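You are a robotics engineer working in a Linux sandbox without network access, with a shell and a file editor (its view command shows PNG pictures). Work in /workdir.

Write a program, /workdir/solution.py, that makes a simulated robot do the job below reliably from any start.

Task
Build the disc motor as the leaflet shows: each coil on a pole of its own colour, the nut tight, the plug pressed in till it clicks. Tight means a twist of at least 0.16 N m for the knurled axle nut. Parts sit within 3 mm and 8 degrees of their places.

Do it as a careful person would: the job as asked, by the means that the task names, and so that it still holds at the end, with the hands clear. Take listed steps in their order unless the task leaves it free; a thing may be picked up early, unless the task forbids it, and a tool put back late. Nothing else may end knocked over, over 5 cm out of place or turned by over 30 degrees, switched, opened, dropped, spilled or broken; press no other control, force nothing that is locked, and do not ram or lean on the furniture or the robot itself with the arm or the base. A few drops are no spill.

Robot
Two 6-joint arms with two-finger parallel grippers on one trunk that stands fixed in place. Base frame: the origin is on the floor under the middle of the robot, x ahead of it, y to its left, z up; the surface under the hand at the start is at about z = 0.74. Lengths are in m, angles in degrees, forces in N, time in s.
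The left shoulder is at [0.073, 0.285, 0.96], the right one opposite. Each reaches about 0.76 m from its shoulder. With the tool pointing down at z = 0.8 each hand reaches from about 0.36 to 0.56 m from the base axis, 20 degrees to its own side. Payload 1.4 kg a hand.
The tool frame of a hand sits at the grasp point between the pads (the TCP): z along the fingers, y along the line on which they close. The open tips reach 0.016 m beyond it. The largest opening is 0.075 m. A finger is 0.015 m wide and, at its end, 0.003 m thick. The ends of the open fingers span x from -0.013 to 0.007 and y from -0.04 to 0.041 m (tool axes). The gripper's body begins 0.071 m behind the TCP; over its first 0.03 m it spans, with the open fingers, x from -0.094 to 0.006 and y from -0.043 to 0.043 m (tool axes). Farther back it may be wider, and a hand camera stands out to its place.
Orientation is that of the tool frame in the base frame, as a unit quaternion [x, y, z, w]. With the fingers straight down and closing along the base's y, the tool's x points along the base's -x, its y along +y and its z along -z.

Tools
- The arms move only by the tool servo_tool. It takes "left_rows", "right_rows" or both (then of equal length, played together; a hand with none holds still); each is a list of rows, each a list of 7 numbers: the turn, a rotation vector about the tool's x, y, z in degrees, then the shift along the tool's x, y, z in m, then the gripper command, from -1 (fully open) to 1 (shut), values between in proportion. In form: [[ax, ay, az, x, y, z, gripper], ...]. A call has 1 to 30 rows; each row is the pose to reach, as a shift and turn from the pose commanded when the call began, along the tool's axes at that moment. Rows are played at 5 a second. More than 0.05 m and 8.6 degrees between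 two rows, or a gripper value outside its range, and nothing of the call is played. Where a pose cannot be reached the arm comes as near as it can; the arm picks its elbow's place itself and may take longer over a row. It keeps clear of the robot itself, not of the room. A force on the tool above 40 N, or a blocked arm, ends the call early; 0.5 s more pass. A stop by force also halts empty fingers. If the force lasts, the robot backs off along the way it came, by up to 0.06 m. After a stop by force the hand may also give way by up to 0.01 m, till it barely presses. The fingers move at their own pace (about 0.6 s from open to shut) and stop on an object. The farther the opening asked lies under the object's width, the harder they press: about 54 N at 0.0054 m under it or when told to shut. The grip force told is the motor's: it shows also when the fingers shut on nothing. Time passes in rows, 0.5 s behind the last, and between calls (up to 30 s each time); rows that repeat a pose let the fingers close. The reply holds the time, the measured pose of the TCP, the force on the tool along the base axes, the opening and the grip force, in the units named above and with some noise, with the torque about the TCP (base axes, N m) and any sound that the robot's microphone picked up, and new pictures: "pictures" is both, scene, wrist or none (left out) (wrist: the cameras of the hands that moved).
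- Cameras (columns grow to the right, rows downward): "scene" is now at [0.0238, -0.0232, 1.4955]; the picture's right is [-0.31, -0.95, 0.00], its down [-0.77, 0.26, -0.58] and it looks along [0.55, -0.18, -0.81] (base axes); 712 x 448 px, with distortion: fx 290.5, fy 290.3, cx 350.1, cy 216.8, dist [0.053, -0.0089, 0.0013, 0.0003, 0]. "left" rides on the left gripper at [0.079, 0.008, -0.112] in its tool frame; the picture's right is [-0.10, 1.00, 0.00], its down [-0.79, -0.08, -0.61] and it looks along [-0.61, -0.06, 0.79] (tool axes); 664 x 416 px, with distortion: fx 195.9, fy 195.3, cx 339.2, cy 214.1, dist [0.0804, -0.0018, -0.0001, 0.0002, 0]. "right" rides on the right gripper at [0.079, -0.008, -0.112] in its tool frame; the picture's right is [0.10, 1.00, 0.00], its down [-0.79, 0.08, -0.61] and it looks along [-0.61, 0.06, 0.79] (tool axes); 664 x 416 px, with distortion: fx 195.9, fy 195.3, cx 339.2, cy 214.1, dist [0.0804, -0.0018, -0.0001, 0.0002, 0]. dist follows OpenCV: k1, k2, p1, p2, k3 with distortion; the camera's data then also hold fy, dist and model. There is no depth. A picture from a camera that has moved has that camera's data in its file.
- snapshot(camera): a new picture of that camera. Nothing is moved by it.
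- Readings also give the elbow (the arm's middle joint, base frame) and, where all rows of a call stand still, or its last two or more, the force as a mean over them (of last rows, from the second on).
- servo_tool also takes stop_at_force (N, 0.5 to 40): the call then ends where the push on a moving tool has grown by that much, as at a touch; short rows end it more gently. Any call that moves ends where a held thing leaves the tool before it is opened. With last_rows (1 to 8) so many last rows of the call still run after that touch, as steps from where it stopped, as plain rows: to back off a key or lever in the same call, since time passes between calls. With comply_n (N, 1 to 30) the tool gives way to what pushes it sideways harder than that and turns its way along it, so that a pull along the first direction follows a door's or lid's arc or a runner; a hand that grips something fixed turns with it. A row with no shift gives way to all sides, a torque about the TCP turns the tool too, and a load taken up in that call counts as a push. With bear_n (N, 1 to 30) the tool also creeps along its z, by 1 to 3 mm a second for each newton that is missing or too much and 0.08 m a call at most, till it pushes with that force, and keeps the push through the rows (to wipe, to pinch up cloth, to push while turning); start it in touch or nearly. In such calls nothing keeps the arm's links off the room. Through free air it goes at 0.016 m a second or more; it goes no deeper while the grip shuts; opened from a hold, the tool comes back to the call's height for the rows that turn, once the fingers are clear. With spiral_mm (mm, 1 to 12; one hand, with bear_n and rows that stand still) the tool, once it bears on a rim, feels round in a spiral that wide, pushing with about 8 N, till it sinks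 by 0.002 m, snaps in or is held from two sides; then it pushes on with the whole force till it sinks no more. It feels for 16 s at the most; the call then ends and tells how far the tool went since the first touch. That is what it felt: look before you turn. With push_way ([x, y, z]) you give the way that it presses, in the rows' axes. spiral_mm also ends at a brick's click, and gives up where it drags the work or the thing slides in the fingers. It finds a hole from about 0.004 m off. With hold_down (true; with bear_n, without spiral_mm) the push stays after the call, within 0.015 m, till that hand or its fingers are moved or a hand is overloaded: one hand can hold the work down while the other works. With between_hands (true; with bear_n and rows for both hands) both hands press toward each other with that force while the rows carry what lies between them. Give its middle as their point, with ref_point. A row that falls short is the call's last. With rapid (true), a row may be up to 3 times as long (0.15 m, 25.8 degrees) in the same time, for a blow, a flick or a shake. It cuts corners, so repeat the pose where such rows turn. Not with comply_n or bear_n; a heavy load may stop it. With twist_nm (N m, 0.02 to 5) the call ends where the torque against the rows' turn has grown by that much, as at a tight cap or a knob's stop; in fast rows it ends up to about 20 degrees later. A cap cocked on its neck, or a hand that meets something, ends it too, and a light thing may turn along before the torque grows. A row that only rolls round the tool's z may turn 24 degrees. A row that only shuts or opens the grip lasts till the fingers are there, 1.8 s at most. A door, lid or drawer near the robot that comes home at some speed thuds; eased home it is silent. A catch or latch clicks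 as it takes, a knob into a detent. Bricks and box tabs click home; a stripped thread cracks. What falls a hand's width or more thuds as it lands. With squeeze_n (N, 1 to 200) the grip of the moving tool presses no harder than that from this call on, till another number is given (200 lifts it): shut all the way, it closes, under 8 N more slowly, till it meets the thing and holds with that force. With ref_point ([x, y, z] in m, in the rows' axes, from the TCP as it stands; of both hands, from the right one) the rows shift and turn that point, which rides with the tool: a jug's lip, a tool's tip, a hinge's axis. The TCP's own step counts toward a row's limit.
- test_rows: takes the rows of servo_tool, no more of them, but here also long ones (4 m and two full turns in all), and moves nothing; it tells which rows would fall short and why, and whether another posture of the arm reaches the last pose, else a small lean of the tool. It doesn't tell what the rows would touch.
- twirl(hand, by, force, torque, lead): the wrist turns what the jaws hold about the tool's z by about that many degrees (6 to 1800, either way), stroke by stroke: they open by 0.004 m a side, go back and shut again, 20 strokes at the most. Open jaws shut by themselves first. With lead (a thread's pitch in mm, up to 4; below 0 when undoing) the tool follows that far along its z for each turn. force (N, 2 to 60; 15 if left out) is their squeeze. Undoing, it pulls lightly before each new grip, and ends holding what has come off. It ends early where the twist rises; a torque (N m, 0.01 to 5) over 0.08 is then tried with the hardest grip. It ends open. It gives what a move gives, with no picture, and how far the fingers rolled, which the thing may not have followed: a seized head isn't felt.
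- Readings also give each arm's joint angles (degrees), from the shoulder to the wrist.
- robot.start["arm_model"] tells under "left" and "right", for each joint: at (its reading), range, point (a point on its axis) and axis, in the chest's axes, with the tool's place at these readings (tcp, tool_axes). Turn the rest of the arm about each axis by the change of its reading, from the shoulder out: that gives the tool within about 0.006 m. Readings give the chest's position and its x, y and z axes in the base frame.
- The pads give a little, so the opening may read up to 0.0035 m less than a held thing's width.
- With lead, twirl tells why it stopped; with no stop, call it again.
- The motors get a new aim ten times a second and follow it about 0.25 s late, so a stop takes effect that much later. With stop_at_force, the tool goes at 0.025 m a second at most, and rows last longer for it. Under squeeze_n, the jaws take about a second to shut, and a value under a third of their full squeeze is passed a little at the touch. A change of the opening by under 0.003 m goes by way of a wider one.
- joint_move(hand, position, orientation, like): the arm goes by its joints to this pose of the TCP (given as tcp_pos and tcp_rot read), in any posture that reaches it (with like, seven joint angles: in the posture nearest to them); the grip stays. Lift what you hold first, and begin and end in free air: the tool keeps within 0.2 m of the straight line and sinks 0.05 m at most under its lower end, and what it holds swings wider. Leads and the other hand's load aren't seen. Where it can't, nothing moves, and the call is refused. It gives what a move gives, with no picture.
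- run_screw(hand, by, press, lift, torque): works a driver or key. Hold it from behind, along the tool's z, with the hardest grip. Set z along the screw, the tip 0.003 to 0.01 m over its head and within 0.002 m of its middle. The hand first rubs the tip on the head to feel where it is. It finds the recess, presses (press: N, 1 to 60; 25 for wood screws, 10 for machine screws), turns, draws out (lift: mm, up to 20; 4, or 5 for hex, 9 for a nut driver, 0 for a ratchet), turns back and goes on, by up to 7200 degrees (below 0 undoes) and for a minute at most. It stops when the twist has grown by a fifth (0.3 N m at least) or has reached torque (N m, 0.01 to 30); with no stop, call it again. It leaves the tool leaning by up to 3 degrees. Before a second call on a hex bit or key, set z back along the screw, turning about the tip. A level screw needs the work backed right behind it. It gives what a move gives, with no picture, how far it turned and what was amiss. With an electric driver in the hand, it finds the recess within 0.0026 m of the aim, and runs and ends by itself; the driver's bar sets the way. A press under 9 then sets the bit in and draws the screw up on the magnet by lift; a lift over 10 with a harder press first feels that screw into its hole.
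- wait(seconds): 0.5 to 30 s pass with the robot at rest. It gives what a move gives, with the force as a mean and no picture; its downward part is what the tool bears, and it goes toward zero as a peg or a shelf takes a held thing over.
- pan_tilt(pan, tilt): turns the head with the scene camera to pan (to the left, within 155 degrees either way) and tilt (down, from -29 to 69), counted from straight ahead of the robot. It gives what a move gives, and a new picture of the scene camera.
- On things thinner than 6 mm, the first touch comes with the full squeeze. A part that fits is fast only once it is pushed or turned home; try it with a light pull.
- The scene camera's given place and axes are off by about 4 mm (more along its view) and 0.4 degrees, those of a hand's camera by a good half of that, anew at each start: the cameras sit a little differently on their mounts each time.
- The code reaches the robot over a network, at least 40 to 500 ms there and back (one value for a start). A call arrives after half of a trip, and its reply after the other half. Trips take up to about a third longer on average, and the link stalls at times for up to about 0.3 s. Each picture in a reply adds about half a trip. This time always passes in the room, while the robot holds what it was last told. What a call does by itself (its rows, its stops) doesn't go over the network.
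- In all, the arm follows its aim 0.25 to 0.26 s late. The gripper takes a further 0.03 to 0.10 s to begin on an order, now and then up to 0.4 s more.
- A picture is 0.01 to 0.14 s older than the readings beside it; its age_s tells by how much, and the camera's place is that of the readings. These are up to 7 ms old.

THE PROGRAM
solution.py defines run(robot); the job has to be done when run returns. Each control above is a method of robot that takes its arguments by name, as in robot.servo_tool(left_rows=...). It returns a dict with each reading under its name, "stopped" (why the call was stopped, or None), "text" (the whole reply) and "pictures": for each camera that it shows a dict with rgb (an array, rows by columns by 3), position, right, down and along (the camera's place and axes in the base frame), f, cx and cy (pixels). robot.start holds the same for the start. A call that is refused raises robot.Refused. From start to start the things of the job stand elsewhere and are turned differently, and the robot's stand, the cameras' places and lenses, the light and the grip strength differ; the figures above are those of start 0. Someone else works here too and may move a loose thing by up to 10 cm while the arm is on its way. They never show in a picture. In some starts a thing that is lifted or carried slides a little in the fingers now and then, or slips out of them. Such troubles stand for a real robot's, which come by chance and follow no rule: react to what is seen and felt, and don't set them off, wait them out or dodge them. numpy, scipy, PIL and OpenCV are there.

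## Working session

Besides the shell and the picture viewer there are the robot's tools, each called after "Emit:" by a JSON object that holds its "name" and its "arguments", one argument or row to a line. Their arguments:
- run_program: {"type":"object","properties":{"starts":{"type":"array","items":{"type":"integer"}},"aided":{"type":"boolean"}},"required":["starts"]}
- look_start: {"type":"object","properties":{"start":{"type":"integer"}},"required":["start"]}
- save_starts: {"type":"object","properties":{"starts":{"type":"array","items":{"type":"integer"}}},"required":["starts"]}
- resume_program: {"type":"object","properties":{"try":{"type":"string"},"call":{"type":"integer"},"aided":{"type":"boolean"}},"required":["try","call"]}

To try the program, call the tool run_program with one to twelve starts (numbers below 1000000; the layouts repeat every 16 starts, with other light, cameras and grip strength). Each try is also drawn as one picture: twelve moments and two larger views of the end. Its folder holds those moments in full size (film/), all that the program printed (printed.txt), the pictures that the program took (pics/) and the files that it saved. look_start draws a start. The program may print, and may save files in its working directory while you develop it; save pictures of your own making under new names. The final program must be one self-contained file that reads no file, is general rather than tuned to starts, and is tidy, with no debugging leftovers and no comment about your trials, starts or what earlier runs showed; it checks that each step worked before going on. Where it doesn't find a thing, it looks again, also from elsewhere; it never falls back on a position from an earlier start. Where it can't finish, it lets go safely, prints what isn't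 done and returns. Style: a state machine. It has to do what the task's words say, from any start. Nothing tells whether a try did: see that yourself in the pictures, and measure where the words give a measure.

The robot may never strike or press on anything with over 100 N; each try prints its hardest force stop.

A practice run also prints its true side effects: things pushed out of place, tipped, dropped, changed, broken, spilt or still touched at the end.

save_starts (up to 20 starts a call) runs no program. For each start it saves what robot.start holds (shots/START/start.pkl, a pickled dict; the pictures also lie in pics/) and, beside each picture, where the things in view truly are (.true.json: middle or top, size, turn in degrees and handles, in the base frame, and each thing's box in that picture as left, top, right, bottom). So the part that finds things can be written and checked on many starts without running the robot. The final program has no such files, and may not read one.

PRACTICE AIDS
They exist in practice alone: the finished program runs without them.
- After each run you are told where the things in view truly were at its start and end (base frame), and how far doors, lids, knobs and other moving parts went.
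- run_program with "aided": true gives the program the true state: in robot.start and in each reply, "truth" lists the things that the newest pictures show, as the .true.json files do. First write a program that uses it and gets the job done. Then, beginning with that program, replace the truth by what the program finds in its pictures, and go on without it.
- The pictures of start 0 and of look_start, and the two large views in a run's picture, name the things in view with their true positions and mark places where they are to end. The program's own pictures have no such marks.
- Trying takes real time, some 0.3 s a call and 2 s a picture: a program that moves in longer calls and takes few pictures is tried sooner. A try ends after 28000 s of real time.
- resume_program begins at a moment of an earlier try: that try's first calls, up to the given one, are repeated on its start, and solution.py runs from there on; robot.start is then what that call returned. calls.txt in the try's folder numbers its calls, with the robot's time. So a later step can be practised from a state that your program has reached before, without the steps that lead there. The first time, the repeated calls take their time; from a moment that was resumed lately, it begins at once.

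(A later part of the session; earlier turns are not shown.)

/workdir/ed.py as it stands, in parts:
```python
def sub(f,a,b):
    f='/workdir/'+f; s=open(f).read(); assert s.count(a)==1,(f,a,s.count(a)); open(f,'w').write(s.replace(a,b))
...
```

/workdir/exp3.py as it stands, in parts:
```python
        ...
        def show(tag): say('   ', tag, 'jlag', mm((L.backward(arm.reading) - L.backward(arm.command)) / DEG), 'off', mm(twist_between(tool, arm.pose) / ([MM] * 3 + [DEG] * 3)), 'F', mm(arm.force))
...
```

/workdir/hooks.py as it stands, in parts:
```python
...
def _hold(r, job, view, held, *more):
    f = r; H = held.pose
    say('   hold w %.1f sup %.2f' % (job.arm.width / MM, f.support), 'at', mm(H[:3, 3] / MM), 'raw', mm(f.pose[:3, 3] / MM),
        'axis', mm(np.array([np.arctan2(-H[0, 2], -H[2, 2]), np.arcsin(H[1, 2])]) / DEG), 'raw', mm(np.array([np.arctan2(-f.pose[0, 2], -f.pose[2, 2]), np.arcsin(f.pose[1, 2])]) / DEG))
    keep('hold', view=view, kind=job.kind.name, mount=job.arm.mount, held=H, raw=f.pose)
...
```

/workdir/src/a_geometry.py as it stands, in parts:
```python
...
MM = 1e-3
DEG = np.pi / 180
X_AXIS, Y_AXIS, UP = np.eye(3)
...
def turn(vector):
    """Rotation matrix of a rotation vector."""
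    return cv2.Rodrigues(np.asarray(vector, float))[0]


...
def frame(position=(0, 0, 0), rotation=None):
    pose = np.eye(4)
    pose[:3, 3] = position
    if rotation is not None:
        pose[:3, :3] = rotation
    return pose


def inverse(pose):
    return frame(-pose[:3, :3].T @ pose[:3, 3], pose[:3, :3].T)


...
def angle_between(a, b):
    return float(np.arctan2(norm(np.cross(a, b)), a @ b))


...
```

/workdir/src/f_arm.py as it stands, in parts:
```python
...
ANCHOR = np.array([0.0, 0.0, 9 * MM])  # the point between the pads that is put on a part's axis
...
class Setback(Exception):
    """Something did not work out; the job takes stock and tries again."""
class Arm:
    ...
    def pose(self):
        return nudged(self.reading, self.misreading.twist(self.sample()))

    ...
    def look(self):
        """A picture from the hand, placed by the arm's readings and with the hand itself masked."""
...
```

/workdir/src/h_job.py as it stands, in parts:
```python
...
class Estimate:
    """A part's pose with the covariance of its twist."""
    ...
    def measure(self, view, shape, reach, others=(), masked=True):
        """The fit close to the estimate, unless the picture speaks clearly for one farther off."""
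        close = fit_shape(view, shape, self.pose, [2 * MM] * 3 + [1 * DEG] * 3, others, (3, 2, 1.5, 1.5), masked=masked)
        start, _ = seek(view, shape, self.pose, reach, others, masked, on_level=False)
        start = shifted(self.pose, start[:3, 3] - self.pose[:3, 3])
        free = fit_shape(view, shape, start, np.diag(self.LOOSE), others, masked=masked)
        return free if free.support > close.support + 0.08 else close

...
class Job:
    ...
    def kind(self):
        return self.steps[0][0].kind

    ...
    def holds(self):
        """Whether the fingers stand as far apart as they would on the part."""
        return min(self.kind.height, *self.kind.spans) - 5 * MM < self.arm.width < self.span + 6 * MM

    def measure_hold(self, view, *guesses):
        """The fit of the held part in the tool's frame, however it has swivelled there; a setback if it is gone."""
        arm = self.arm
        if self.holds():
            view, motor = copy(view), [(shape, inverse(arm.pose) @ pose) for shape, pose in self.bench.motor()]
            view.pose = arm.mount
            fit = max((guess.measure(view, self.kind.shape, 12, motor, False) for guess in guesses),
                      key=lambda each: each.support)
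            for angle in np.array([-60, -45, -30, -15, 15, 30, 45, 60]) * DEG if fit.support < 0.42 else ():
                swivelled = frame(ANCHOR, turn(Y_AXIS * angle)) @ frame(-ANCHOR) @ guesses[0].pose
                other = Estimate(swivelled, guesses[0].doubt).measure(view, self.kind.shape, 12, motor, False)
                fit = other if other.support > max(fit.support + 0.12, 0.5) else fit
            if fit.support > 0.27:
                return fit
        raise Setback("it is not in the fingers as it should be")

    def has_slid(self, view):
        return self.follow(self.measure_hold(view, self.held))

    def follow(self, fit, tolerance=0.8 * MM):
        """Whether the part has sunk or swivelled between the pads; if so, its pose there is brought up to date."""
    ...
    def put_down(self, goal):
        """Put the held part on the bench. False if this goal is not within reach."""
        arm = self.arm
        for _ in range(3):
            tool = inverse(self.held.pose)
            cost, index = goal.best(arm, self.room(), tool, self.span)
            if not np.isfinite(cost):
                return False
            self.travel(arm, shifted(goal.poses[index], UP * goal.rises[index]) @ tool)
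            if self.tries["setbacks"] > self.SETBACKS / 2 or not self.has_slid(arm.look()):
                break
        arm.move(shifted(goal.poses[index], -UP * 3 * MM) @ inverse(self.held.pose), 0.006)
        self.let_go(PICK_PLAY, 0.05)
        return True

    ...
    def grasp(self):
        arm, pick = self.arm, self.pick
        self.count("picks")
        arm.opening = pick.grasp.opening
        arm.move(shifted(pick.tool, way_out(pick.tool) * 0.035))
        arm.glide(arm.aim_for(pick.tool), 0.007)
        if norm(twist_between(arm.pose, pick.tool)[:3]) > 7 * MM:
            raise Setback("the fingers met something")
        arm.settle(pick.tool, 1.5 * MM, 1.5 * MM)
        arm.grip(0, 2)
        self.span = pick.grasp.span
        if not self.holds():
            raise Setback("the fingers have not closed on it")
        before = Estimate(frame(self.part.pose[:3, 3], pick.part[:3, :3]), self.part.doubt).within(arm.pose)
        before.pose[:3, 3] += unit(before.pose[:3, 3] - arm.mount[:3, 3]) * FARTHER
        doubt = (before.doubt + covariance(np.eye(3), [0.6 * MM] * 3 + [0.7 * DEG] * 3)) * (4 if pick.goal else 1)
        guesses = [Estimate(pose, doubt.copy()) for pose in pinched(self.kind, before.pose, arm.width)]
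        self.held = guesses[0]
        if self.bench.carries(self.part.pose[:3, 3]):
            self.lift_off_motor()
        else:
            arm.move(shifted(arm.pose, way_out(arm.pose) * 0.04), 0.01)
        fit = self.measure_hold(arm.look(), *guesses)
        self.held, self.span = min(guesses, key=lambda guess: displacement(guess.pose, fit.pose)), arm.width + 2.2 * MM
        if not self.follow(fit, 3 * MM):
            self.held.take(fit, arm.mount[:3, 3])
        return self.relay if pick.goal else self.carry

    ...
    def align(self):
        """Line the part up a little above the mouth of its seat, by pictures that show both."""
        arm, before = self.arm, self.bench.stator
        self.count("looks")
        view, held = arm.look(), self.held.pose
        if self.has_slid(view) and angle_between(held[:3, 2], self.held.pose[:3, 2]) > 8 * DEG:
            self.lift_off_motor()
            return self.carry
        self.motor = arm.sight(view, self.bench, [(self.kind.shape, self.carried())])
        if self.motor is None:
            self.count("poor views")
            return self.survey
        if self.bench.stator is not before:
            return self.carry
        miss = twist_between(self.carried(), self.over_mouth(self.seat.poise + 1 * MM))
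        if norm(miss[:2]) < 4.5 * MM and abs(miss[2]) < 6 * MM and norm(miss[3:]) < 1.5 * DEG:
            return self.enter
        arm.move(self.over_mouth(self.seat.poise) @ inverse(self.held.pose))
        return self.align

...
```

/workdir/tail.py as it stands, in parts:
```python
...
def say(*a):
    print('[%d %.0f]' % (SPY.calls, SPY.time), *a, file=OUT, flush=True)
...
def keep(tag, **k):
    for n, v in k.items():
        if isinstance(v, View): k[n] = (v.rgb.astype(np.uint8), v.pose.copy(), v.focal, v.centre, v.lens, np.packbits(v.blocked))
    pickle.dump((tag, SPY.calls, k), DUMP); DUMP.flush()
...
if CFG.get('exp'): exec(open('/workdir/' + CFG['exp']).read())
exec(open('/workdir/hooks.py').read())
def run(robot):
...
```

```bash
cd /workdir && cat ed.py && python - <<'EOF'
from ed import sub
f='src/h_job.py'
sub(f,'''        """The fit of the held part in the tool's frame, however it has swivelled there; a setback if it is gone."""
        arm = self.arm
        if self.holds():
            view, motor = copy(view), [(shape, inverse(arm.pose) @ pose) for shape, pose in self.bench.motor()]
            view.pose = arm.mount
            fit = max((guess.measure(view, self.kind.shape, 12, motor, False) for guess in guesses),
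                      key=lambda each: each.support)
            for angle in np.array([-60, -45, -30, -15, 15, 30, 45, 60]) * DEG if fit.support < 0.42 else ():
                swivelled = frame(ANCHOR, turn(Y_AXIS * angle)) @ frame(-ANCHOR) @ guesses[0].pose
                other = Estimate(swivelled, guesses[0].doubt).measure(view, self.kind.shape, 12, motor, False)
                fit = other if other.support > max(fit.support + 0.12, 0.5) else fit
            if fit.support > 0.27:
                return fit
        raise Setback("it is not in the fingers as it should be")

    def has_slid(self, view):
        return self.follow(self.measure_hold(view, self.held))
''','''        """The fit of the held part in the tool's frame, however it has swivelled there; None if it doesn't show."""
        arm = self.arm
        if not self.holds():
            return None
        view, motor = copy(view), [(shape, inverse(arm.pose) @ pose) for shape, pose in self.bench.motor()]
        view.pose = arm.mount
        fit = max((guess.measure(view, self.kind.shape, 12, motor, False) for guess in guesses),
                  key=lambda each: each.support)
        for angle in np.array([-60, -45, -30, -15, 15, 30, 45, 60]) * DEG if fit.support < 0.42 else ():
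            swivelled = frame(ANCHOR, turn(Y_AXIS * angle)) @ frame(-ANCHOR) @ guesses[0].pose
            other = Estimate(swivelled, guesses[0].doubt).measure(view, self.kind.shape, 12, motor, False)
            fit = other if other.support > max(fit.support + 0.12, 0.5) else fit
        return fit if fit.support > 0.27 else None

    def confirm_hold(self, view, *guesses):
        fit = self.measure_hold(view, *guesses)
        if fit is None:
            raise Setback("it is not in the fingers as it should be")
        return fit
''')
sub(f,'''            if self.tries["setbacks"] > self.SETBACKS / 2 or not self.has_slid(arm.look()):
                break
''','''            fit = self.measure_hold(arm.look(), self.held)
            if fit is None or not self.follow(fit):
                break
''')
sub(f,'''        fit = self.measure_hold(arm.look(), *guesses)
''','''        fit = self.confirm_hold(arm.look(), *guesses)
''')
sub(f,'''        if self.has_slid(view) and angle_between(held[:3, 2], self.held.pose[:3, 2]) > 8 * DEG:
''','''        self.follow(self.confirm_hold(view, self.held))
        if angle_between(held[:3, 2], self.held.pose[:3, 2]) > 8 * DEG:
''')
sub('hooks.py','''    f = r; H = held.pose
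''','''    f = r; H = held.pose
    if r is None: say('   hold NONE w %.1f' % (job.arm.width / MM)); keep('hold', view=view, kind=job.kind.name, mount=job.arm.mount, held=H, raw=H); return
''')
EOF
grep -n has_slid src/*.py; cat src/f_arm.py
```

```text
def sub(f,a,b):
    f='/workdir/'+f; s=open(f).read(); assert s.count(a)==1,(f,a,s.count(a)); open(f,'w').write(s.replace(a,b))
def between(f,a,b,new):
    f='/workdir/'+f; s=open(f).read(); i=s.index(a); j=s.index(b,i) if b else len(s); open(f,'w').write(s[:i]+new+s[j:])


# ---------------------------------------------------------------- the hand and the arm

WIDEST = 0.075
ANCHOR = np.array([0.0, 0.0, 9 * MM])  # the point between the pads that is put on a part's axis
# Sections of a finger in millimetres: z, the x of its back edge, and its thickness. Its front is at FRONT.
FINGER = np.array([[15.5, -5, 2.5], [8, -11, 3.7], [-6, -21, 6], [-14, -27, 8], [-34, -45, 16.5], [-50, -68, 23],
                   [-66, -80, 24]])
FRONT = 6.9


def camera_mount(hand):
    side = 1 if hand == "left" else -1
    axes = np.array([[-0.0975 * side, 0.9952, 0], [-0.7872, -0.0768 * side, -0.612], [-0.609, -0.0597 * side, 0.791]])
    return frame(np.array([79.5, 7.7 * side, -111.8]) * MM, Rotation.from_matrix(axes.T).as_matrix())


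def finger_outline(opening):
    """The edges by which the fingers show where their camera truly sits."""
    shape, half = Shape(), opening / 2 / MM
    for side in (-1, 1):
        for a, b, outward, count in (((FRONT, 2.5, 13.5), (FRONT, 5.38, -1.6), (0, side, 0), 10),
                                     ((FRONT, 7.0, -11.6), (FRONT, 22.1, -47.6), (0, side, 0), 20),
                                     ((-9.1, 0, 10.4), (-22.1, -0.16, -7.6), (0, -side, 0), 8),
                                     ((-28.1, 0.23, -15.6), (-45.1, 1.44, -33.6), (0, -side, 0), 12),
                                     ((FRONT, 0.5, 14.4), (FRONT, 1.5, 14.4), (0, 0, 1), 3)):
            shape.line(*[(x, side * (half + y), z) for x, y, z in (a, b)], outward, DARK, count)
    shape.line((FRONT, half - 30, -66.3), (FRONT, half - 15, -66.3), (0, 0, 1), DARK, 10)
    return shape


def hand_cover(opening):
    """Corners of convex pieces that cover the hand in its own camera's picture."""
    half, pieces = opening / 2 / MM, []
    for side, sections in product((-1, 1), zip(FINGER, FINGER[1:])):
        pieces.append([(x, side * (half + y), z) for z, back, thick in sections
                       for x, y in ((FRONT, 0), (FRONT, thick), (back, 0))])
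    pieces.append(list(product((FRONT, -30), (-half - 25, half + 25), (-66, -80))))
    pieces.append(list(product((FRONT + 2, -94), (-58, 58), (-74, -105))))
    pieces.append(list(product((0, -80), (-45, 45), (-100, -150))))
    return [np.array(piece, float) * MM for piece in pieces]


@lru_cache
def hand_points(opening):
    """Points on the hand in its tool frame, and for each how much room it needs beyond that."""
    half, rows = opening / 2 / MM, []
    for z in (15.5, 12, 8, 3, -3, -9, -16, -23, -30, -37, -44, -51, -58, -66):
        back, thick = (np.interp(-z, -FINGER[:, 0], FINGER[:, k]) for k in (1, 2))
        section = [(FRONT, 0), (FRONT, thick), (back, 0), (back, 0.5 * thick), ((FRONT + back) / 2, 0.8 * thick)]
        section += [(FRONT, thick / 2)] if thick > 9 else []
        rows += [(x, side * (half + y), z, min(3, (15.5 - z) / 25)) for side in (-1, 1) for x, y in section]
    wide = max(45, half + 24)
    rows += [(x, y, z, 3) for y in np.linspace(-wide, wide, 11)
             for x, z in ((FRONT, -66), (FRONT, -84), (FRONT, -101), (-20, -71), (-94, -68), (-94, -101))]
    rows += [(x, 0, z, 12) for x, z in ((5, -118), (22, -122), (39, -124), (56, -124))]
    rows += [(85, y, -120, 20) for y in (-8, 8)]
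    rows += [(-44, 0, z, 36) for z in (-120, -150, -180, -215, -250)]
    rows = np.array(rows) * MM
    return rows[:, :3], rows[:, 3]


class Misreading:
    """How far the tool truly is from its reading: a Gaussian process, taught by pictures of the motor."""

    BACKLASH = 0.11 * DEG
    SMOOTH = np.square([1.2 * MM] * 3 + [0.25 * DEG] * 3)
    PASSING = np.square([0.7 * MM] * 3 + [0.1 * DEG] * 3)

    def __init__(self, linkage):
        self.linkage = linkage
        self.samples, self.errors, self.noises = [], [], []
        self.weights, self.gain = np.zeros(0), np.zeros((0, 0))

    def sample(self, reading, lag, odometer):
        """The causes of an error at this reading, each as the twist that one standard deviation of it gives."""
        joints = self.linkage.backward(reading)
        axes, out = self.linkage.axes(joints), reading[:3, 3] - self.linkage.base
        load = (norm(out[:2]) - 0.5) / 0.2
        causes = [axes * 1.4 * DEG, axes[:, 1:4] * load * 0.2 * DEG, axes[:, :1] * lag * 0.4,
                  carry(out) * [0.01, 0.01, 0.004, 0.4 * DEG, 0.4 * DEG, 0.8 * DEG],
                  np.kron(np.eye(2), reading[:3, :3]) * ([1 * MM] * 3 + [0.25 * DEG] * 3),
                  np.r_[out - unit(out) * 0.55, 0, 0, 0][:, None] * 0.012]
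        return np.hstack(causes), joints, odometer, -axes[:, 0] * lag

    def kernel(self, a, b):
        smooth = np.exp(-0.5 * np.sum(((a[1] - b[1]) / [0.35, 0.35, 0.6, 0.7, 0.7, 0.9]) ** 2))
        return a[0] @ b[0].T + np.diag(self.SMOOTH * smooth + self.PASSING * np.exp(-abs(a[2] - b[2]) / 0.5))

    def links(self, sample):
        return np.hstack([np.zeros((6, 0))] + [self.kernel(sample, other) for other in self.samples])

    def twist(self, sample):
        return sample[3] + self.links(sample) @ self.weights

    def doubt(self, sample):
        links = self.links(sample)
        return self.kernel(sample, sample) - links @ self.gain @ links.T

    def learn(self, sample, twist, noise):
        self.samples = self.samples[:3] + self.samples[3:][-40:] + [sample]
        self.errors = self.errors[:3] + self.errors[3:][-40:] + [twist - sample[3]]
        self.noises = self.noises[:3] + self.noises[3:][-40:] + [noise]
        self.gain = np.linalg.inv(np.vstack([self.links(each) for each in self.samples]) + block_diag(*self.noises))
        self.weights = self.gain @ np.concatenate(self.errors)

    def joint_errors(self):
        """The share of the error that acts like fixed offsets of the joints and of the arm's base."""
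        if not self.samples:
            return np.zeros(6), np.zeros(3)
        causes = np.vstack([sample[0] for sample in self.samples]).T @ self.weights
        return causes[:6] * 1.4 * DEG, causes[10:13] * [0.01, 0.01, 0.004]


class Setback(Exception):
    """Something did not work out; the job takes stock and tries again."""


class Arm:
    """One arm. Poses given to it and told by it are true ones; only aims are in terms of its readings."""

    GIVE = np.array([1, 1, 1, 4, 4, 4]) * 0.22 * DEG  # of each joint, for a newton metre

    def __init__(self, robot, hand):
        self.robot, self.hand, self.side = robot, hand, 1 if hand == "left" else -1
        self.linkage = Linkage(robot.start, hand)
        self.misreading = Misreading(self.linkage)
        self.mount, self.mount_known = camera_mount(hand), False
        self.reading = self.read(robot.start)
        self.command = self.reading
        self.lag = self.odometer = 0.0
        self.opening, self.width = WIDEST, robot.start[hand + "_grip_width"]
        self.force = self.torque = np.zeros(3)
        self.heard, self.parked = "", False

    def read(self, reply):
        return frame(reply[self.hand + "_tcp_pos"], Rotation.from_quat(reply[self.hand + "_tcp_rot"]).as_matrix())

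    def sample(self):
        return self.misreading.sample(self.reading, self.lag, self.odometer)

    @property
    def pose(self):
        return nudged(self.reading, self.misreading.twist(self.sample()))

    def aim_for(self, pose):
        """The reading at which the tool will truly have this pose."""
        start, aim = self.linkage.backward(self.reading), pose
        for _ in range(3):
            change = self.linkage.backward(aim) - start
            lag = np.clip(self.lag + change[0], -Misreading.BACKLASH, Misreading.BACKLASH)
            twist = self.misreading.twist(self.misreading.sample(aim, lag, self.odometer + norm(change)))
            aim = nudged(pose, -twist)
        return aim

    def aim_to_bear(self, pose, force):
        """The aim at which the soft joints keep the tool at this pose while it bears down with about this force."""
        joints = self.linkage.backward(self.aim_for(pose))
        return self.linkage.forward(joints - self.linkage.axes(joints)[2] * force * self.GIVE)

    def joints(self, poses):
        """Roughly the joint readings for these true poses; the bend is below zero where they are out of reach."""
        offsets, shift = self.misreading.joint_errors()
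        joints = self.linkage.backward(frame(-shift) @ poses)
        joints[..., 2] = np.minimum(joints[..., 2] - offsets[2], joints[..., 2])
        return joints - offsets * [1, 1, 0, 1, 1, 1]

    def poses(self, joints):
        offsets, shift = self.misreading.joint_errors()
        return frame(shift) @ self.linkage.forward(joints + offsets)

    def note(self, reply, aims=()):
        """Take in a reply, following the play of the yaw joint along the aims that led there."""
        reading = self.read(reply)
        steps = np.diff(self.linkage.backward(np.array([self.reading, *aims[:-2:3], reading])), axis=0)
        for step in steps:
            self.lag = float(np.clip(self.lag + step[0], -Misreading.BACKLASH, Misreading.BACKLASH))
        self.odometer += float(np.linalg.norm(steps, axis=1).sum())
        self.reading, self.width = reading, reply[self.hand + "_grip_width"]
        self.force, self.torque = (np.array(reply[self.hand + name]) for name in ("_contact_force", "_torque"))
        self.heard += str(reply.get("heard", ""))

    def play(self, aims, opening=None, **options):
        """Move through these aims, one a row. Gives the last reply; a stop ends it."""
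        self.opening = self.opening if opening is None else opening
        self.parked = False
        grip = float(np.clip(1 - 2 * self.opening / WIDEST, -1, 1))
        for first in range(0, len(aims), 30):
            batch = aims[first:first + 30]
            rows = [[*(turn_vector(step[:3, :3]) / DEG).tolist(), *step[:3, 3].tolist(), grip]
                    for step in inverse(self.command) @ np.array(batch)]
            reply = self.robot.servo_tool(**{self.hand + "_rows": rows}, **options)
            self.note(reply, batch)
            self.command = self.reading if reply["stopped"] else batch[-1]
            if "left the tool" in str(reply["stopped"]):
                raise Setback("it has slipped out of the fingers")
            if reply["stopped"]:
                break
        return reply

    def sweep(self, stops, speed=0.2):
        """Go through these joint readings, easing in and out. False if the arm was stopped."""
        self.command = self.reading
        stops = [self.linkage.backward(self.reading), *stops]
        joints = np.vstack([stops[:1]] + [np.linspace(a, b, 41)[1:] for a, b in zip(stops, stops[1:])])
        steps = np.array([twist_between(a, b) for a, b in pairwise(self.linkage.forward(joints))])
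        length = np.maximum(np.linalg.norm(steps[:, :3], axis=1), np.linalg.norm(steps[:, 3:], axis=1) * 0.3)
        length = np.r_[0, np.cumsum(length + 1e-9)]
        count = int(np.ceil(length[-1] / (speed / 5))) + 3
        pace = np.minimum(np.minimum(np.arange(1, count + 1), np.arange(count, 0, -1)) / 3 - 1 / 6, 1)
        marks = np.r_[np.cumsum(pace) / pace.sum(), 1] * length[-1]
        path = self.linkage.forward(np.column_stack([np.interp(marks, length, column) for column in joints.T]))
        return not self.play(list(path))["stopped"]

    def glide(self, aim, step=0.012, rest=1, **options):
        """Go straight from the commanded pose to this aim, by at most step a row."""
        return self.play(steps_between(self.command, aim, step) + [aim] * rest, **options)

    def move(self, pose, step=0.012, **options):
        """Go straight to a pose from free air."""
        self.command = self.reading
        return self.glide(self.aim_for(pose), step, **options)

    def settle(self, pose, across=0.8 * MM, upright=1.5 * MM):
        """Creep up on a pose until the joints' friction leaves the hand within these distances of it."""
        for _ in range(4):
            miss = twist_between(self.pose, pose)
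            if norm(miss[:2]) < across and abs(miss[2]) < upright and norm(miss[3:]) < 1 * DEG:
                return True
            self.move(nudged(pose, -0.15 * miss))
        return False

    def circle(self, middle, radius):
        """Go once round an aim, on the level."""
        self.play([shifted(middle, level(angle) * radius) for angle in np.arange(9) * np.pi / 4] + [middle] * 2)

    @property
    def trail(self):
        """How far the tool's reading lies from its command."""
        return self.reading[:3, 3] - self.command[:3, 3]

    def grip(self, opening, rows=3, **options):
        return self.play([self.command] * rows, opening, **options)

    def look(self):
        """A picture from the hand, placed by the arm's readings and with the hand itself masked."""
        view = View(self.robot.snapshot(camera=self.hand)["pictures"][self.hand])
        if not self.mount_known:
            self.find_mount(view)
        view.pose = self.mount
        for piece in hand_cover(self.width):
            view.blocked |= filled_hull(view.blocked.shape, view.project(piece))
        view.blocked = morph(view.blocked, cv2.MORPH_DILATE, 3 if self.mount_known else 8)
        view.pose = self.pose @ self.mount
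        return view

    def find_mount(self, view):
        """Learn from the outline of the empty fingers how the camera sits on the hand."""
        view.pose, shape = self.mount, finger_outline(self.width)
        spread = carry(-view.eye) @ covariance(np.eye(3), [2.5 * MM] * 3 + [0.25 * DEG] * 3) @ carry(-view.eye).T
        fits, middle = [], np.array([FRONT * MM, 0, -0.02])
        for depth in (-4 * MM, 0, 4 * MM):
            pose, _ = seek(view, shape, frame(self.mount[:3, 2] * depth), 12, on_level=False)
            pose = frame(apply(pose, middle) - middle)
            fits.append(fit_shape(view, shape, pose, spread, reaches=(6, 5, 4, 3, 2, 1.5, 1.5), prior=np.eye(4)))
        fit = max(fits, key=lambda each: each.support)
        if fit.support > 0.75:
            self.mount, self.mount_known = inverse(fit.pose) @ self.mount, True

    @property
    def calibrated(self):
        return self.mount_known and len(self.misreading.samples) >= 3

    def sight(self, view, bench, others=()):
        """Correct the arm's idea of its pose, and the view's, by where the motor shows.

        Gives the stator's pose as this picture has it, or None. A jump that the arm cannot account for means
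        that the motor has been moved.
        """
        sample, pose = self.sample(), self.pose
        onto = carry(bench.stator[:3, 3] - pose[:3, 3])
        doubt = 4 * onto @ self.misreading.doubt(sample) @ onto.T
        reach = np.sqrt(np.trace(doubt[:3, :3])) * view.focal[0] / norm(bench.stator[:3, 3] - view.eye)
        fit, sightline = Fit(bench.stator), unit(bench.stator[:3, 3] - view.eye)
        for pixels, roll in ((float(np.clip(reach, 5, 50)), 0), (50, 0), (50, -4), (50, 4)):
            spread = doubt * max(1, pixels / reach) ** 2
            start = nudged(bench.stator, np.r_[0, 0, 0, sightline * roll * DEG])
            start, _ = seek(view, bench.assembly, start, pixels, others, on_level=False)
            start = fit_shape(view, bench.assembly, start, spread, others, (8, 6, 4, 3) if pixels > 12 else (4, 3),
                              bench.stator).pose
            in_front = bench.riders(start) + list(others)
            other = fit_shape(view, STATOR, start, spread, in_front, (2, 1.5, 1.5), bench.stator)
            if other.count < 60:  # the rotor hides most of the stator, and its own edges are faint
                whole = fit_shape(view, bench.assembly, start, spread, others, (2, 1.5, 1.5), bench.stator)
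                whole.support = (whole.support + other.support) / 2 if other.count > 15 else whole.support + 0.08
                other = whole
            fit = other if other.support > fit.support + 0.05 else fit
            if fit.support > 0.55:
                break
        if fit.support < 0.47 or fit.support * fit.count < 25:
            return None
        if self.calibrated and displacement(bench.stator, fit.pose) > 12 * MM:
            bench.stator = standing([*fit.pose[:2, 3], TABLE], azimuth_of(fit.pose[:3, 0]))
            return fit.pose
        noise = np.linalg.inv(fit.information + 100 * np.eye(6)) + np.diag(np.repeat([0.3 * MM, 0.1 * DEG], 3) ** 2)
        error, back = twist_between(self.reading, bench.stator @ inverse(fit.pose) @ pose), np.linalg.inv(onto)
        self.misreading.learn(sample, error, back @ noise @ back.T)
        view.pose = self.pose @ self.mount
        return self.pose @ inverse(pose) @ fit.pose
```

```bash
cd /workdir && cat src/g_plan.py
```

```text
# ---------------------------------------------------------------- planning

PLATFORM = np.array([-0.4, -0.42, 0.0, 0.17, 0.42, 0.895])
HOVER = 55 * MM  # from this far above a grasp the hand looks at the part
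TIP_ROOM = 2.5 * MM
RELAY_COST = 2.5
PICK_PLAY, RELEASE_PLAY = 14 * MM, 7 * MM  # how much wider than a part the fingers stand


class Room:
    """What a hand must keep clear of. Heights over the bench and the trays count threefold: they are well known."""

    def __init__(self, bench, without=None):
        columns = [[*apply(pose, [x, y, top]), radius] for shape, pose in bench.motor() + bench.trays
                   for x, y, radius, _, top in shape.cylinders]
        for each in bench.sightings:
            if each is not without:
                height = 0.04 if each.radius > 0.03 else min(1.7 * each.radius, 0.032)
                columns.append([*each.position[:2], each.floor + height, each.radius + 2 * MM])
        self.columns = np.array(columns, np.float32)
        self.blocks = [(np.eye(4), PLATFORM, 1)]
        self.blocks += [(inverse(pose), box, 1) for shape, pose in bench.motor() for box in shape.boxes]
        self.blocks += [(inverse(pose), box, 3) for shape, pose in bench.trays for box in shape.boxes]
        self.walls = bench.walls

    def gaps(self, points, pads=0.0):
        """How far each point, grown by its pad, is from the nearest thing."""
        gaps = 3 * (points[..., 2] - TABLE - pads)
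        for wall in self.walls:
            gaps = np.minimum(gaps, wall.distance(points) - pads - 4 * MM)
        for back, box, weight in self.blocks:
            x, y, z = np.moveaxis(apply(back, points), -1, 0)
            beside = np.maximum(np.maximum(box[0] - x, x - box[3]), np.maximum(box[1] - y, y - box[4]))
            gaps = np.minimum(gaps, np.maximum(beside - pads, weight * (z - box[5] - pads)))
        low = points[..., 2] - pads < self.columns[:, 2].max() + 0.04
        if low.any():
            near = points[low].astype(np.float32)[:, None]
            beside = np.hypot(near[..., 0] - self.columns[:, 0], near[..., 1] - self.columns[:, 1]) - self.columns[:, 3]
            nearest = np.maximum(beside, near[..., 2] - self.columns[:, 2]).min(1)
            gaps[low] = np.minimum(gaps[low], nearest - np.broadcast_to(pads, low.shape)[low])
        return np.minimum(gaps, 0.04)

    def clearance(self, poses, body):
        """The least gap round a body of points and pads, at each of these poses."""
        points, pads = body
        chunks = [poses[first:first + 64] for first in range(0, len(poses), 64)]
        return np.concatenate([np.zeros(0)] + [
            self.gaps(points @ chunk[:, :3, :3].transpose(0, 2, 1) + chunk[:, None, :3, 3], pads).min(1)
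            for chunk in chunks])


def laden(opening, kind, held):
    """The hand's points and pads together with those of the part in it."""
    around = circle_points(24)
    rings = [around * kind.radius * share + UP * kind.height * end for share in (0.5, 1) for end in (-0.5, 0.5)]
    points, pads = hand_points(opening)
    return np.vstack([points, apply(held, np.vstack(rings))]), np.r_[pads, np.zeros(4 * len(around))]


def raised(poses, shifts):
    poses = poses.copy()
    poses[..., :3, 3] += shifts
    return poses


def way_out(poses):
    """The way nearest to upward in which open fingers slide off a part."""
    closing = poses[..., :3, 1]
    return unit(UP - closing * closing[..., 2:])


def strain(arm, poses):
    """How awkward these poses are for the arm; infinite where it cannot take them."""
    joints = arm.joints(poses)
    slack = arm.linkage.slack(joints)
    cost = (np.square(np.maximum(45 * DEG - joints[..., 2], 0) / (15 * DEG))
            + np.maximum(15 * DEG - slack, 0) / (10 * DEG)
            + 0.4 * np.square(joints[..., 4:] / (60 * DEG)).sum(-1))
    return np.where((slack > 4 * DEG) & (joints[..., 2] > 10 * DEG), cost, np.inf)


def effort(arm, room, poses, opening, rise, extra=0.0):
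    """The cost of working at these poses, coming from and leaving by rise; infinite where that cannot be done."""
    cost = np.maximum(strain(arm, poses), strain(arm, raised(poses, rise))) + extra
    able = np.isfinite(cost)
    clearance = room.clearance(poses[able], hand_points(opening))
    cost[able] += np.where(clearance > 0.5 * MM, 6 * MM / (np.abs(clearance) + 1 * MM), np.inf)
    return cost


def spins(kind):
    """The turns about its axis that leave a part as it was."""
    return np.array([standing((0, 0, 0), yaw) for yaw in np.arange(0, 360, 10 if kind.round else 180) * DEG])


class Grasp:
    """A way to hold a part: the tool's pose in the part's frame, the width between the pads, their opening before."""

    def __init__(self, rotation, height, span, cost, anchor=ANCHOR, play=PICK_PLAY):
        self.tool, self.cost = frame(UP * height - rotation @ anchor, rotation), cost
        self.span, self.opening = span, span + play


def side_grasps(kind, pitches=range(-60, 91, 5)):
    return [Grasp(attitude(quarter * np.pi / 2, pitch * DEG), kind.grip, span,
                  abs(pitch - 10) / 40 + (max(pitch - 55, 0) / 10) ** 2)
            for quarter, span in enumerate(kind.spans) for pitch in pitches]


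def end_grasps(kind):
    return [Grasp(attitude(0, np.pi / 2) @ turn(UP * np.pi / 2), 0, kind.height, 1)]


def tight_grasps(kind):
    """Shallow grasps from any side with the fingers barely open, for a part that lies hemmed in or upside down."""
    choices = product(enumerate(kind.spans), range(-180, 180, 10), (0.3, 1), (9, 13))
    return [Grasp(attitude(quarter * np.pi / 2, pitch * DEG), kind.grip * share, span, 3 + (tip - 9) / 2,
                  UP * tip * MM, RELEASE_PLAY) for (quarter, span), pitch, share, tip in choices]


def rough_grasps(kind):
    """Grasps with the very tips or with the pads askew: good enough to bring a part to a better place."""
    grasps = []
    for cant, skew, tip, pitch in product([0] if kind is ROTOR else (-24, -18, -10, 0, 10, 18, 24),
                                          (0, 5) if kind.round else range(0, 180, 15), (12, 15), range(36, 61, 3)):
        rotation = turn(UP * skew * DEG) @ turn(X_AXIS * cant * DEG) @ attitude(0, pitch * DEG)
        across = kind.spans[0] if kind.round else np.abs(rotation[:2, 1]) @ kind.spans[::-1]
        height = min(kind.grip, kind.height / 2 - 3 * MM - across / 2 * np.tan(abs(cant) * DEG))
        cost = 2 + abs(cant) / 6 + ((tip - 9) / 5) ** 2 + (0 if kind.round else abs(wrap(skew, 90)) / 15)
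        grasps.append(Grasp(rotation, height, across + abs(rotation[2, 1]) * kind.height / 4, cost, UP * tip * MM))
    return grasps


class Pick:
    """How an arm takes a part: its grasp, the tool's pose, and the part's pose turned to suit the grasp.

    With a goal the part is put there and not on the motor; with a pull it is not taken but drawn along the bench.
    """

    def __init__(self, cost=np.inf, arm=None, grasp=None, tool=None, part=None, goal=None, pull=None):
        self.cost, self.arm, self.grasp, self.tool, self.part = cost, arm, grasp, tool, part
        self.goal, self.pull = goal, pull

    @property
    def hover(self):
        return shifted(self.tool, (way_out(self.tool) if self.pull is None else UP) * HOVER)


def cheapest(*options):
    return min(options, key=lambda each: each.cost)


def picks(arms, room, kind, pose, grasps):
    """The best pick of a resting part for each arm and each of these grasps, as far as there is one."""
    floor = pose[2, 3] - kind.depth(pose[:3, :3])
    floor -= 4 * MM * (kind is BEARING and abs(floor - TABLE - PEG_TOP * MM) < 3 * MM)
    if kind.round:
        pose = pose @ standing((0, 0, 0), azimuth_of(-pose[2, :3]))
    ways = pose @ spins(kind)
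    if kind.reversible:
        ways = np.concatenate([ways, ways @ frame(rotation=turn(X_AXIS * np.pi))])
    found = []
    for arm, grasp in product(arms, grasps):
        tools, opening = ways @ grasp.tool, grasp.opening
        tips = hand_points(opening)[0][:10]
        out = way_out(tools)
        lift = np.maximum(floor + TIP_ROOM - (tools[:, 2, :3] @ tips.T + tools[:, 2, 3:]).min(1), 0)
        tools = raised(tools, out * lift[:, None])
        usable = (lift < 4.5 * MM) & (out[:, 2] > 0.8)
        cost = effort(arm, room, tools, opening, out * HOVER, np.where(usable, lift / (3 * MM), np.inf))
        best = cost.argmin()
        if np.isfinite(cost[best]):
            found.append(Pick(cost[best] + grasp.cost, arm, grasp, tools[best], ways[best]))
    return sorted(found, key=lambda each: each.cost)


class Goal:
    """The poses at which a part may be let go, what each costs, and from how far above it is brought there.

    seats names for each pose the seat on the motor that it serves; on the bench there is none.
    """

    def __init__(self, poses, costs, rises, seats=None):
        self.poses, self.costs, self.rises, self.seats = np.array(poses), np.array(costs), np.array(rises), seats

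    def best(self, arm, room, tool, span):
        """The cost and the index of the best pose for a hand whose pose in the part's frame is tool."""
        cost = effort(arm, room, self.poses @ tool, span + RELEASE_PLAY, UP * self.rises[:, None], self.costs)
        return float(cost.min()), int(cost.argmin())


class Seat:
    """A place on the motor, in millimetres: where the part's foot ends, the top of what it fits over or into,
    and how far short of its end it may be let go to slide home. It is lined up at poise above that mouth."""

    def __init__(self, kind, at, foot, mouth, slides=0.0):
        self.kind = kind
        self.pose = frame(np.r_[at, foot] * MM + UP * kind.height / 2)
        self.travel, self.slides = (mouth - foot) * MM, slides * MM
        self.headroom = (AXLE_TOP + 15 - foot) * MM
        self.poise = (9 + (0 if np.any(at) else AXLE_TOP - mouth)) * MM


def motor_goal(stator, seats):
    rows = [(stator @ shifted(seat.pose, UP * short) @ spin, short / (12 * MM), seat.headroom - short, seat)
            for seat in seats for short in np.unique([0, seat.slides / 2, seat.slides]) for spin in spins(seat.kind)]
    return Goal(*zip(*rows))


def upright_goal(kind, spot, yaw=0.0, anyhow=False):
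    """Standing on the bench; a round part that is let go leaning a little rights itself."""
    leans = range(-90, 91, 10) if anyhow else range(-20, 21, 10) if kind.round and kind is not ROTOR else [0]
    rows = []
    for spin, lean in product(spins(kind), leans):
        rotation = turn(UP * yaw) @ spin[:3, :3] @ turn(Y_AXIS * lean * DEG)
        rows.append((frame(spot + UP * kind.depth(rotation), rotation), abs(lean) / 6, 0.04))
    return Goal(*zip(*rows))


def lying_goal(kind, spot, azimuth):
    """Lying on the bench with its axis along this azimuth."""
    rotations = [turn(UP * azimuth) @ turn(Y_AXIS * np.pi / 2) @ turn(UP * roll * DEG)
                 for roll in range(0, 360, 10 if kind.round else 90)]
    poses = [frame(spot + UP * kind.depth(rotation), rotation) for rotation in rotations]
    return Goal(poses, np.zeros(len(poses)), np.full(len(poses), 0.04))


def best_move(options, goal, room):
    """Of these picks, the one that brings the part to the goal most easily."""
    best = Pick()
    for pick in options:
        if pick.cost < best.cost:
            cost = pick.cost + goal.best(pick.arm, room, pick.grasp.tool, pick.grasp.span)[0]
            best = cheapest(best, Pick(cost, pick.arm, pick.grasp, pick.tool, pick.part, goal))
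    return best


def free_spots(bench, room, kind, arms):
    """Free places on the bench, the handiest for all of these arms first."""
    chart = bench.chart
    mat = morph(chart.bench, cv2.MORPH_ERODE, int((kind.radius + 0.04) / Chart.CELL))
    spots = chart.place(np.argwhere(mat[::5, ::5]) * 5)
    around = np.vstack([circle_points(12) * share for share in (0.3, 0.65, 1)])
    gaps = room.gaps(spots[:, None] + around * (kind.radius + 5 * MM) + UP * 9 * MM).min(1)
    cost = sum(np.square((np.linalg.norm((spots - arm.linkage.base)[:, :2], axis=1) - 0.42) / 0.1) for arm in arms)
    cost = cost + (0.027 - gaps) / 0.004
    chosen = []
    for spot in spots[gaps > 0.012][cost[gaps > 0.012].argsort()]:
        if len(chosen) < 10 and all(norm(spot - other) > 0.05 for other in chosen):
            chosen.append(spot)
    return chosen


def best_direct(bench, room, arms, seats, pose):
    """The picks of a part that rests in this pose, and the best of them for bringing it straight to the motor."""
    kind = seats[0].kind
    options = picks(arms, room, kind, pose, side_grasps(kind))
    roomy = [pick for pick in options if pick.grasp.tool[2, 0] < 0.66]  # leaning farther back, the hand hangs too low
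    best = best_move(roomy, motor_goal(bench.stator, seats), room)
    best.goal = None
    return options, best


def best_relay(bench, room, arms, seats, options):
    """The best of these picks for standing the part on the bench, at a place from which it can go on to the motor."""
    kind, best = seats[0].kind, Pick()
    serving = min(arms, key=lambda arm: norm(apply(bench.stator, seats[0].pose[:3, 3]) - arm.linkage.base))
    for carrier in arms:
        own, found = [pick for pick in options if pick.arm is carrier][:40], 0
        for spot in free_spots(bench, room, kind, {carrier, serving}) if own else ():
            for yaw in azimuth_of(spot - serving.linkage.base) + np.arange(1 if kind.round else 4) * np.pi / 4:
                move = best_move(own, upright_goal(kind, spot, yaw), room)
                if move.cost + RELAY_COST < best.cost:
                    onward = best_direct(bench, room, arms, seats, standing(spot + UP * kind.height / 2, yaw))[1]
                    move.cost += RELAY_COST + onward.cost
                    best, found = cheapest(best, move), found + np.isfinite(move.cost)
            if found >= 3:
                break
    return best


def best_way(bench, room, arms, takers, seats, pose):
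    """The picks of a resting part, and the best one for bringing it to the motor, straight or by way of the bench."""
    kind = seats[0].kind
    options, best = best_direct(bench, room, takers, seats, pose)
    if best.cost > RELAY_COST + 4:
        best = cheapest(best, best_relay(bench, room, arms, seats, options))
    if best.cost > 12:
        options = sorted(options + picks(takers, room, kind, pose, tight_grasps(kind)), key=lambda each: each.cost)
        rough = picks(takers, room, kind, pose, rough_grasps(kind))
        best = cheapest(best, *[best_relay(bench, room, arms, seats, each) for each in (options, rough)])
    return options, best


def best_turn(bench, room, arms, takers, seats, pose, options):
    """The best pick for laying a fallen part down anew, in line with an arm, so that it can then be set upright."""
    kind, best = seats[0].kind, Pick()
    for arm in takers:
        own = [pick for pick in options if pick.arm is arm][:60] + picks([arm], room, kind, pose, end_grasps(kind))
        for spot, flip in product(free_spots(bench, room, kind, [arm])[:4], (np.pi, 0)):
            goal = lying_goal(kind, spot, azimuth_of(spot - arm.linkage.base) + flip)
            move = best_move(own, goal, room)
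            if move.cost + 12 < best.cost:
                lying = goal.poses[goal.best(arm, room, move.grasp.tool, move.grasp.span)[1]]
                move.cost += min(best_way(bench, room, arms, arms, seats, lying)[1].cost, 40 - flip)
                best = cheapest(best, move)
    return best


def longest_pull(bench, room, kind, middle, outward):
    """The shift along the bench that takes a standing part farthest against this azimuth without meeting anything."""
    lengths, pulls = np.arange(1, 19) * 5 * MM, []
    rim = middle + circle_points(36) * (kind.radius + 4 * MM) + UP * (5 * MM - kind.height / 2)
    for aside in np.arange(-60, 61, 10) * DEG:
        rims = rim - level(outward + aside) * lengths[:, None, None]
        free = room.gaps(rims).min(1) > min(room.gaps(rim).min(), 0)
        free &= bench.chart.bench[bench.chart.cell(rims)].all(1)
        pulls.append(-level(outward + aside) * lengths[np.cumprod(free) > 0].max(initial=0))
    return min(pulls, key=lambda each: each @ level(outward))


def hooking_poses(touch, outward):
    """Poses of the tool, about this azimuth, at which the lowest corner of the shut fingers is at the touch."""
    poses = []
    for heading, cant, pitch in product(range(-60, 61, 6), range(-60, 61, 15), range(10, 76, 3)):
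        rotation = turn(UP * (outward + heading * DEG)) @ turn(X_AXIS * cant * DEG) @ attitude(0, pitch * DEG)
        corner = np.array([-FRONT * unit(rotation[2, :2])[0], 0, 15]) * MM
        poses.append(frame(touch - rotation @ corner, rotation))
    return np.array(poses)


def best_pull(bench, room, arms, kind, pose):
    """The best way to hook the shut fingers into a standing part's bore and draw it nearer."""
    best, middle = Pick(), pose[:3, 3]
    for arm in arms:
        outward = azimuth_of(middle - arm.linkage.base)
        pull = longest_pull(bench, room, kind, middle, outward)
        gain = -pull @ level(outward)
        if gain > 8 * MM:
            touch = middle + unit(pull) * (5 * MM if kind is ROTOR else -2 * MM) + UP * (kind.height / 2 - 3 * MM)
            tools = hooking_poses(touch, outward)
            cost = np.maximum(*[effort(arm, room, raised(tools, shift), 0, UP * HOVER) for shift in (0, pull)])
            cost += np.arccos(-tools[:, 2, 2]) / (4 * DEG) + 0.3 / gain
            shut = Grasp(np.eye(3), 0, 0, 0)
            best = cheapest(best, Pick(cost.min(), arm, shut, tools[cost.argmin()], pose, pull=pull))
    return best


def plan(bench, room, arms, takers, seats, pose):
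    """How one of the takers can take a part that rests in this pose."""
    kind = seats[0].kind
    options, best = best_way(bench, room, arms, takers, seats, pose)
    upright = abs(pose[2, 2]) if kind.reversible else pose[2, 2]
    if not best.arm and upright < 0.5:
        best = best_turn(bench, room, arms, takers, seats, pose, options)
    if best.cost > (20 if kind is ROTOR else 30) and kind.round and upright > 0.9 and not bench.carries(pose[:3, 3]):
        best = cheapest(best, best_pull(bench, room, takers, kind, pose))
    return best


def stroke(arm, room, nut, tools, longest):
    """The tool's poses along the best clockwise turn of a nut, with one of these poses of the tool in its frame."""
    best, offsets = (0.0, []), np.arange(longest / 2, -longest / 2 - 1, -8) * DEG
    for tool in tools:
        outward = azimuth_of(nut[:3, 3] - arm.linkage.base) - azimuth_of(tool[:3, 2] - tool[:3, 0])
        poses = np.array([standing(nut[:3, 3], outward + offset) @ tool for offset in offsets])
        cost = effort(arm, room, poses, NUT.spans[0] + PICK_PLAY, UP * 0.03)
        easy = np.flatnonzero(cost < max(3.5, cost.min() + 1.5))
        for run in np.split(easy, np.flatnonzero(np.diff(easy) > 1) + 1) if len(easy) else ():
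            best = max(best, (len(run) * np.sqrt(abs(tool[2, 2])), poses[run]), key=lambda each: each[0])
    return best[1]


def viewpoints(arm, room, target, distance, headings=(0, -30, 30), lean=0):
    """For each heading off the arm's own, the handiest pose from which the camera sees the target between the open
    fingers. These would best lean by about lean degrees."""
    found, outward = [], azimuth_of(target - arm.linkage.base)
    sightline = np.array([-np.sin(15 * DEG), 0, np.cos(15 * DEG)])
    for heading in headings:
        rows = [(attitude(outward + heading * DEG, pitch * DEG), distance + 0.04 * back, back + abs(pitch - lean) / 55)
                for pitch, back in product(range(-20, 60, 5), range(4))]
        poses = np.array([frame(target - axes @ (arm.mount[:3, 3] + sightline * far), axes) for axes, far, _ in rows])
        cost = strain(arm, poses) + [extra for _, _, extra in rows]
        cost[room.clearance(poses, hand_points(WIDEST)) < 0.025] = np.inf
        if np.isfinite(cost.min()):
            found.append(poses[cost.argmin()])
    return found


def tucked(yaw):
    return np.array([yaw, -15 * DEG, 95 * DEG, 60 * DEG, 0, 0])


def parking(arm):
    return np.array([120 * arm.side, 8, 82, 75, 0, 0]) * DEG


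def route(arm, room, goal, body):
    """Joint stops that bring a body of points clear of everything to a goal pose, or None."""
    def climb(pose, height):
        steps = np.linspace(0, max(height - pose[2, 3], 0), 5)
        return list(arm.joints(np.array([shifted(pose, UP * step) for step in steps])))

    start, best = arm.pose, (-np.inf, None)
    for through_tuck, height in product((False, True), TABLE + np.array([0, 0.12, 0.16, 0.2, 0.26])):
        first, last = climb(start, height), climb(goal, height)[::-1]
        stops = first + [tucked(first[-1][0]), tucked(last[0][0])] * through_tuck + last
        joints = np.vstack([np.linspace(a, b, 2 + int(norm(b - a) / (1.5 * DEG))) for a, b in pairwise(stops)])
        if arm.linkage.slack(joints).min() > 0 and joints[:, 2].min() > min(*joints[[0, -1], 2], 20 * DEG) - 2 * DEG:
            poses = arm.poses(joints)
            gaps = room.clearance(poses, body)
            # Close to its two ends the way need not be much clearer than they are.
            needed = np.min([gaps[end] - 2 * MM + 0.1 * np.linalg.norm(poses[:, :3, 3] - poses[end, :3, 3], axis=1)
                             for end in (0, -1)], 0)
            spare = (gaps - np.minimum(needed, 0.02)).min()
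            if spare >= 0:
                return stops[1:]
            if (gaps > np.minimum(needed, 2 * MM)).all():
                best = max(best, (spare, stops[1:]), key=lambda each: each[0])
    return best[1]
```

```bash
cd /workdir && ./mk final && python -m pyflakes solution.py; awk 'length>120' solution.py | wc -l; grep -n "open(" solution.py; cp solution.py old/final_022.py; sed -n 1,40p solution.py
```

```text
2495 solution.py
0
from collections import Counter
from copy import copy
from functools import lru_cache
from itertools import pairwise, product

import cv2
import numpy as np
from scipy.linalg import block_diag
from scipy.spatial.transform import Rotation

MM = 1e-3
DEG = np.pi / 180
X_AXIS, Y_AXIS, UP = np.eye(3)
TABLE = 0.74


# ---------------------------------------------------------------- geometry

def turn(vector):
    """Rotation matrix of a rotation vector."""
    return cv2.Rodrigues(np.asarray(vector, float))[0]


def turn_vector(matrix):
    return Rotation.from_matrix(matrix).as_rotvec()


def frame(position=(0, 0, 0), rotation=None):
    pose = np.eye(4)
    pose[:3, 3] = position
    if rotation is not None:
        pose[:3, :3] = rotation
    return pose


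def inverse(pose):
    return frame(-pose[:3, :3].T @ pose[:3, 3], pose[:3, :3].T)
def apply(pose, points):
python3.13: No module named pyflakes
```

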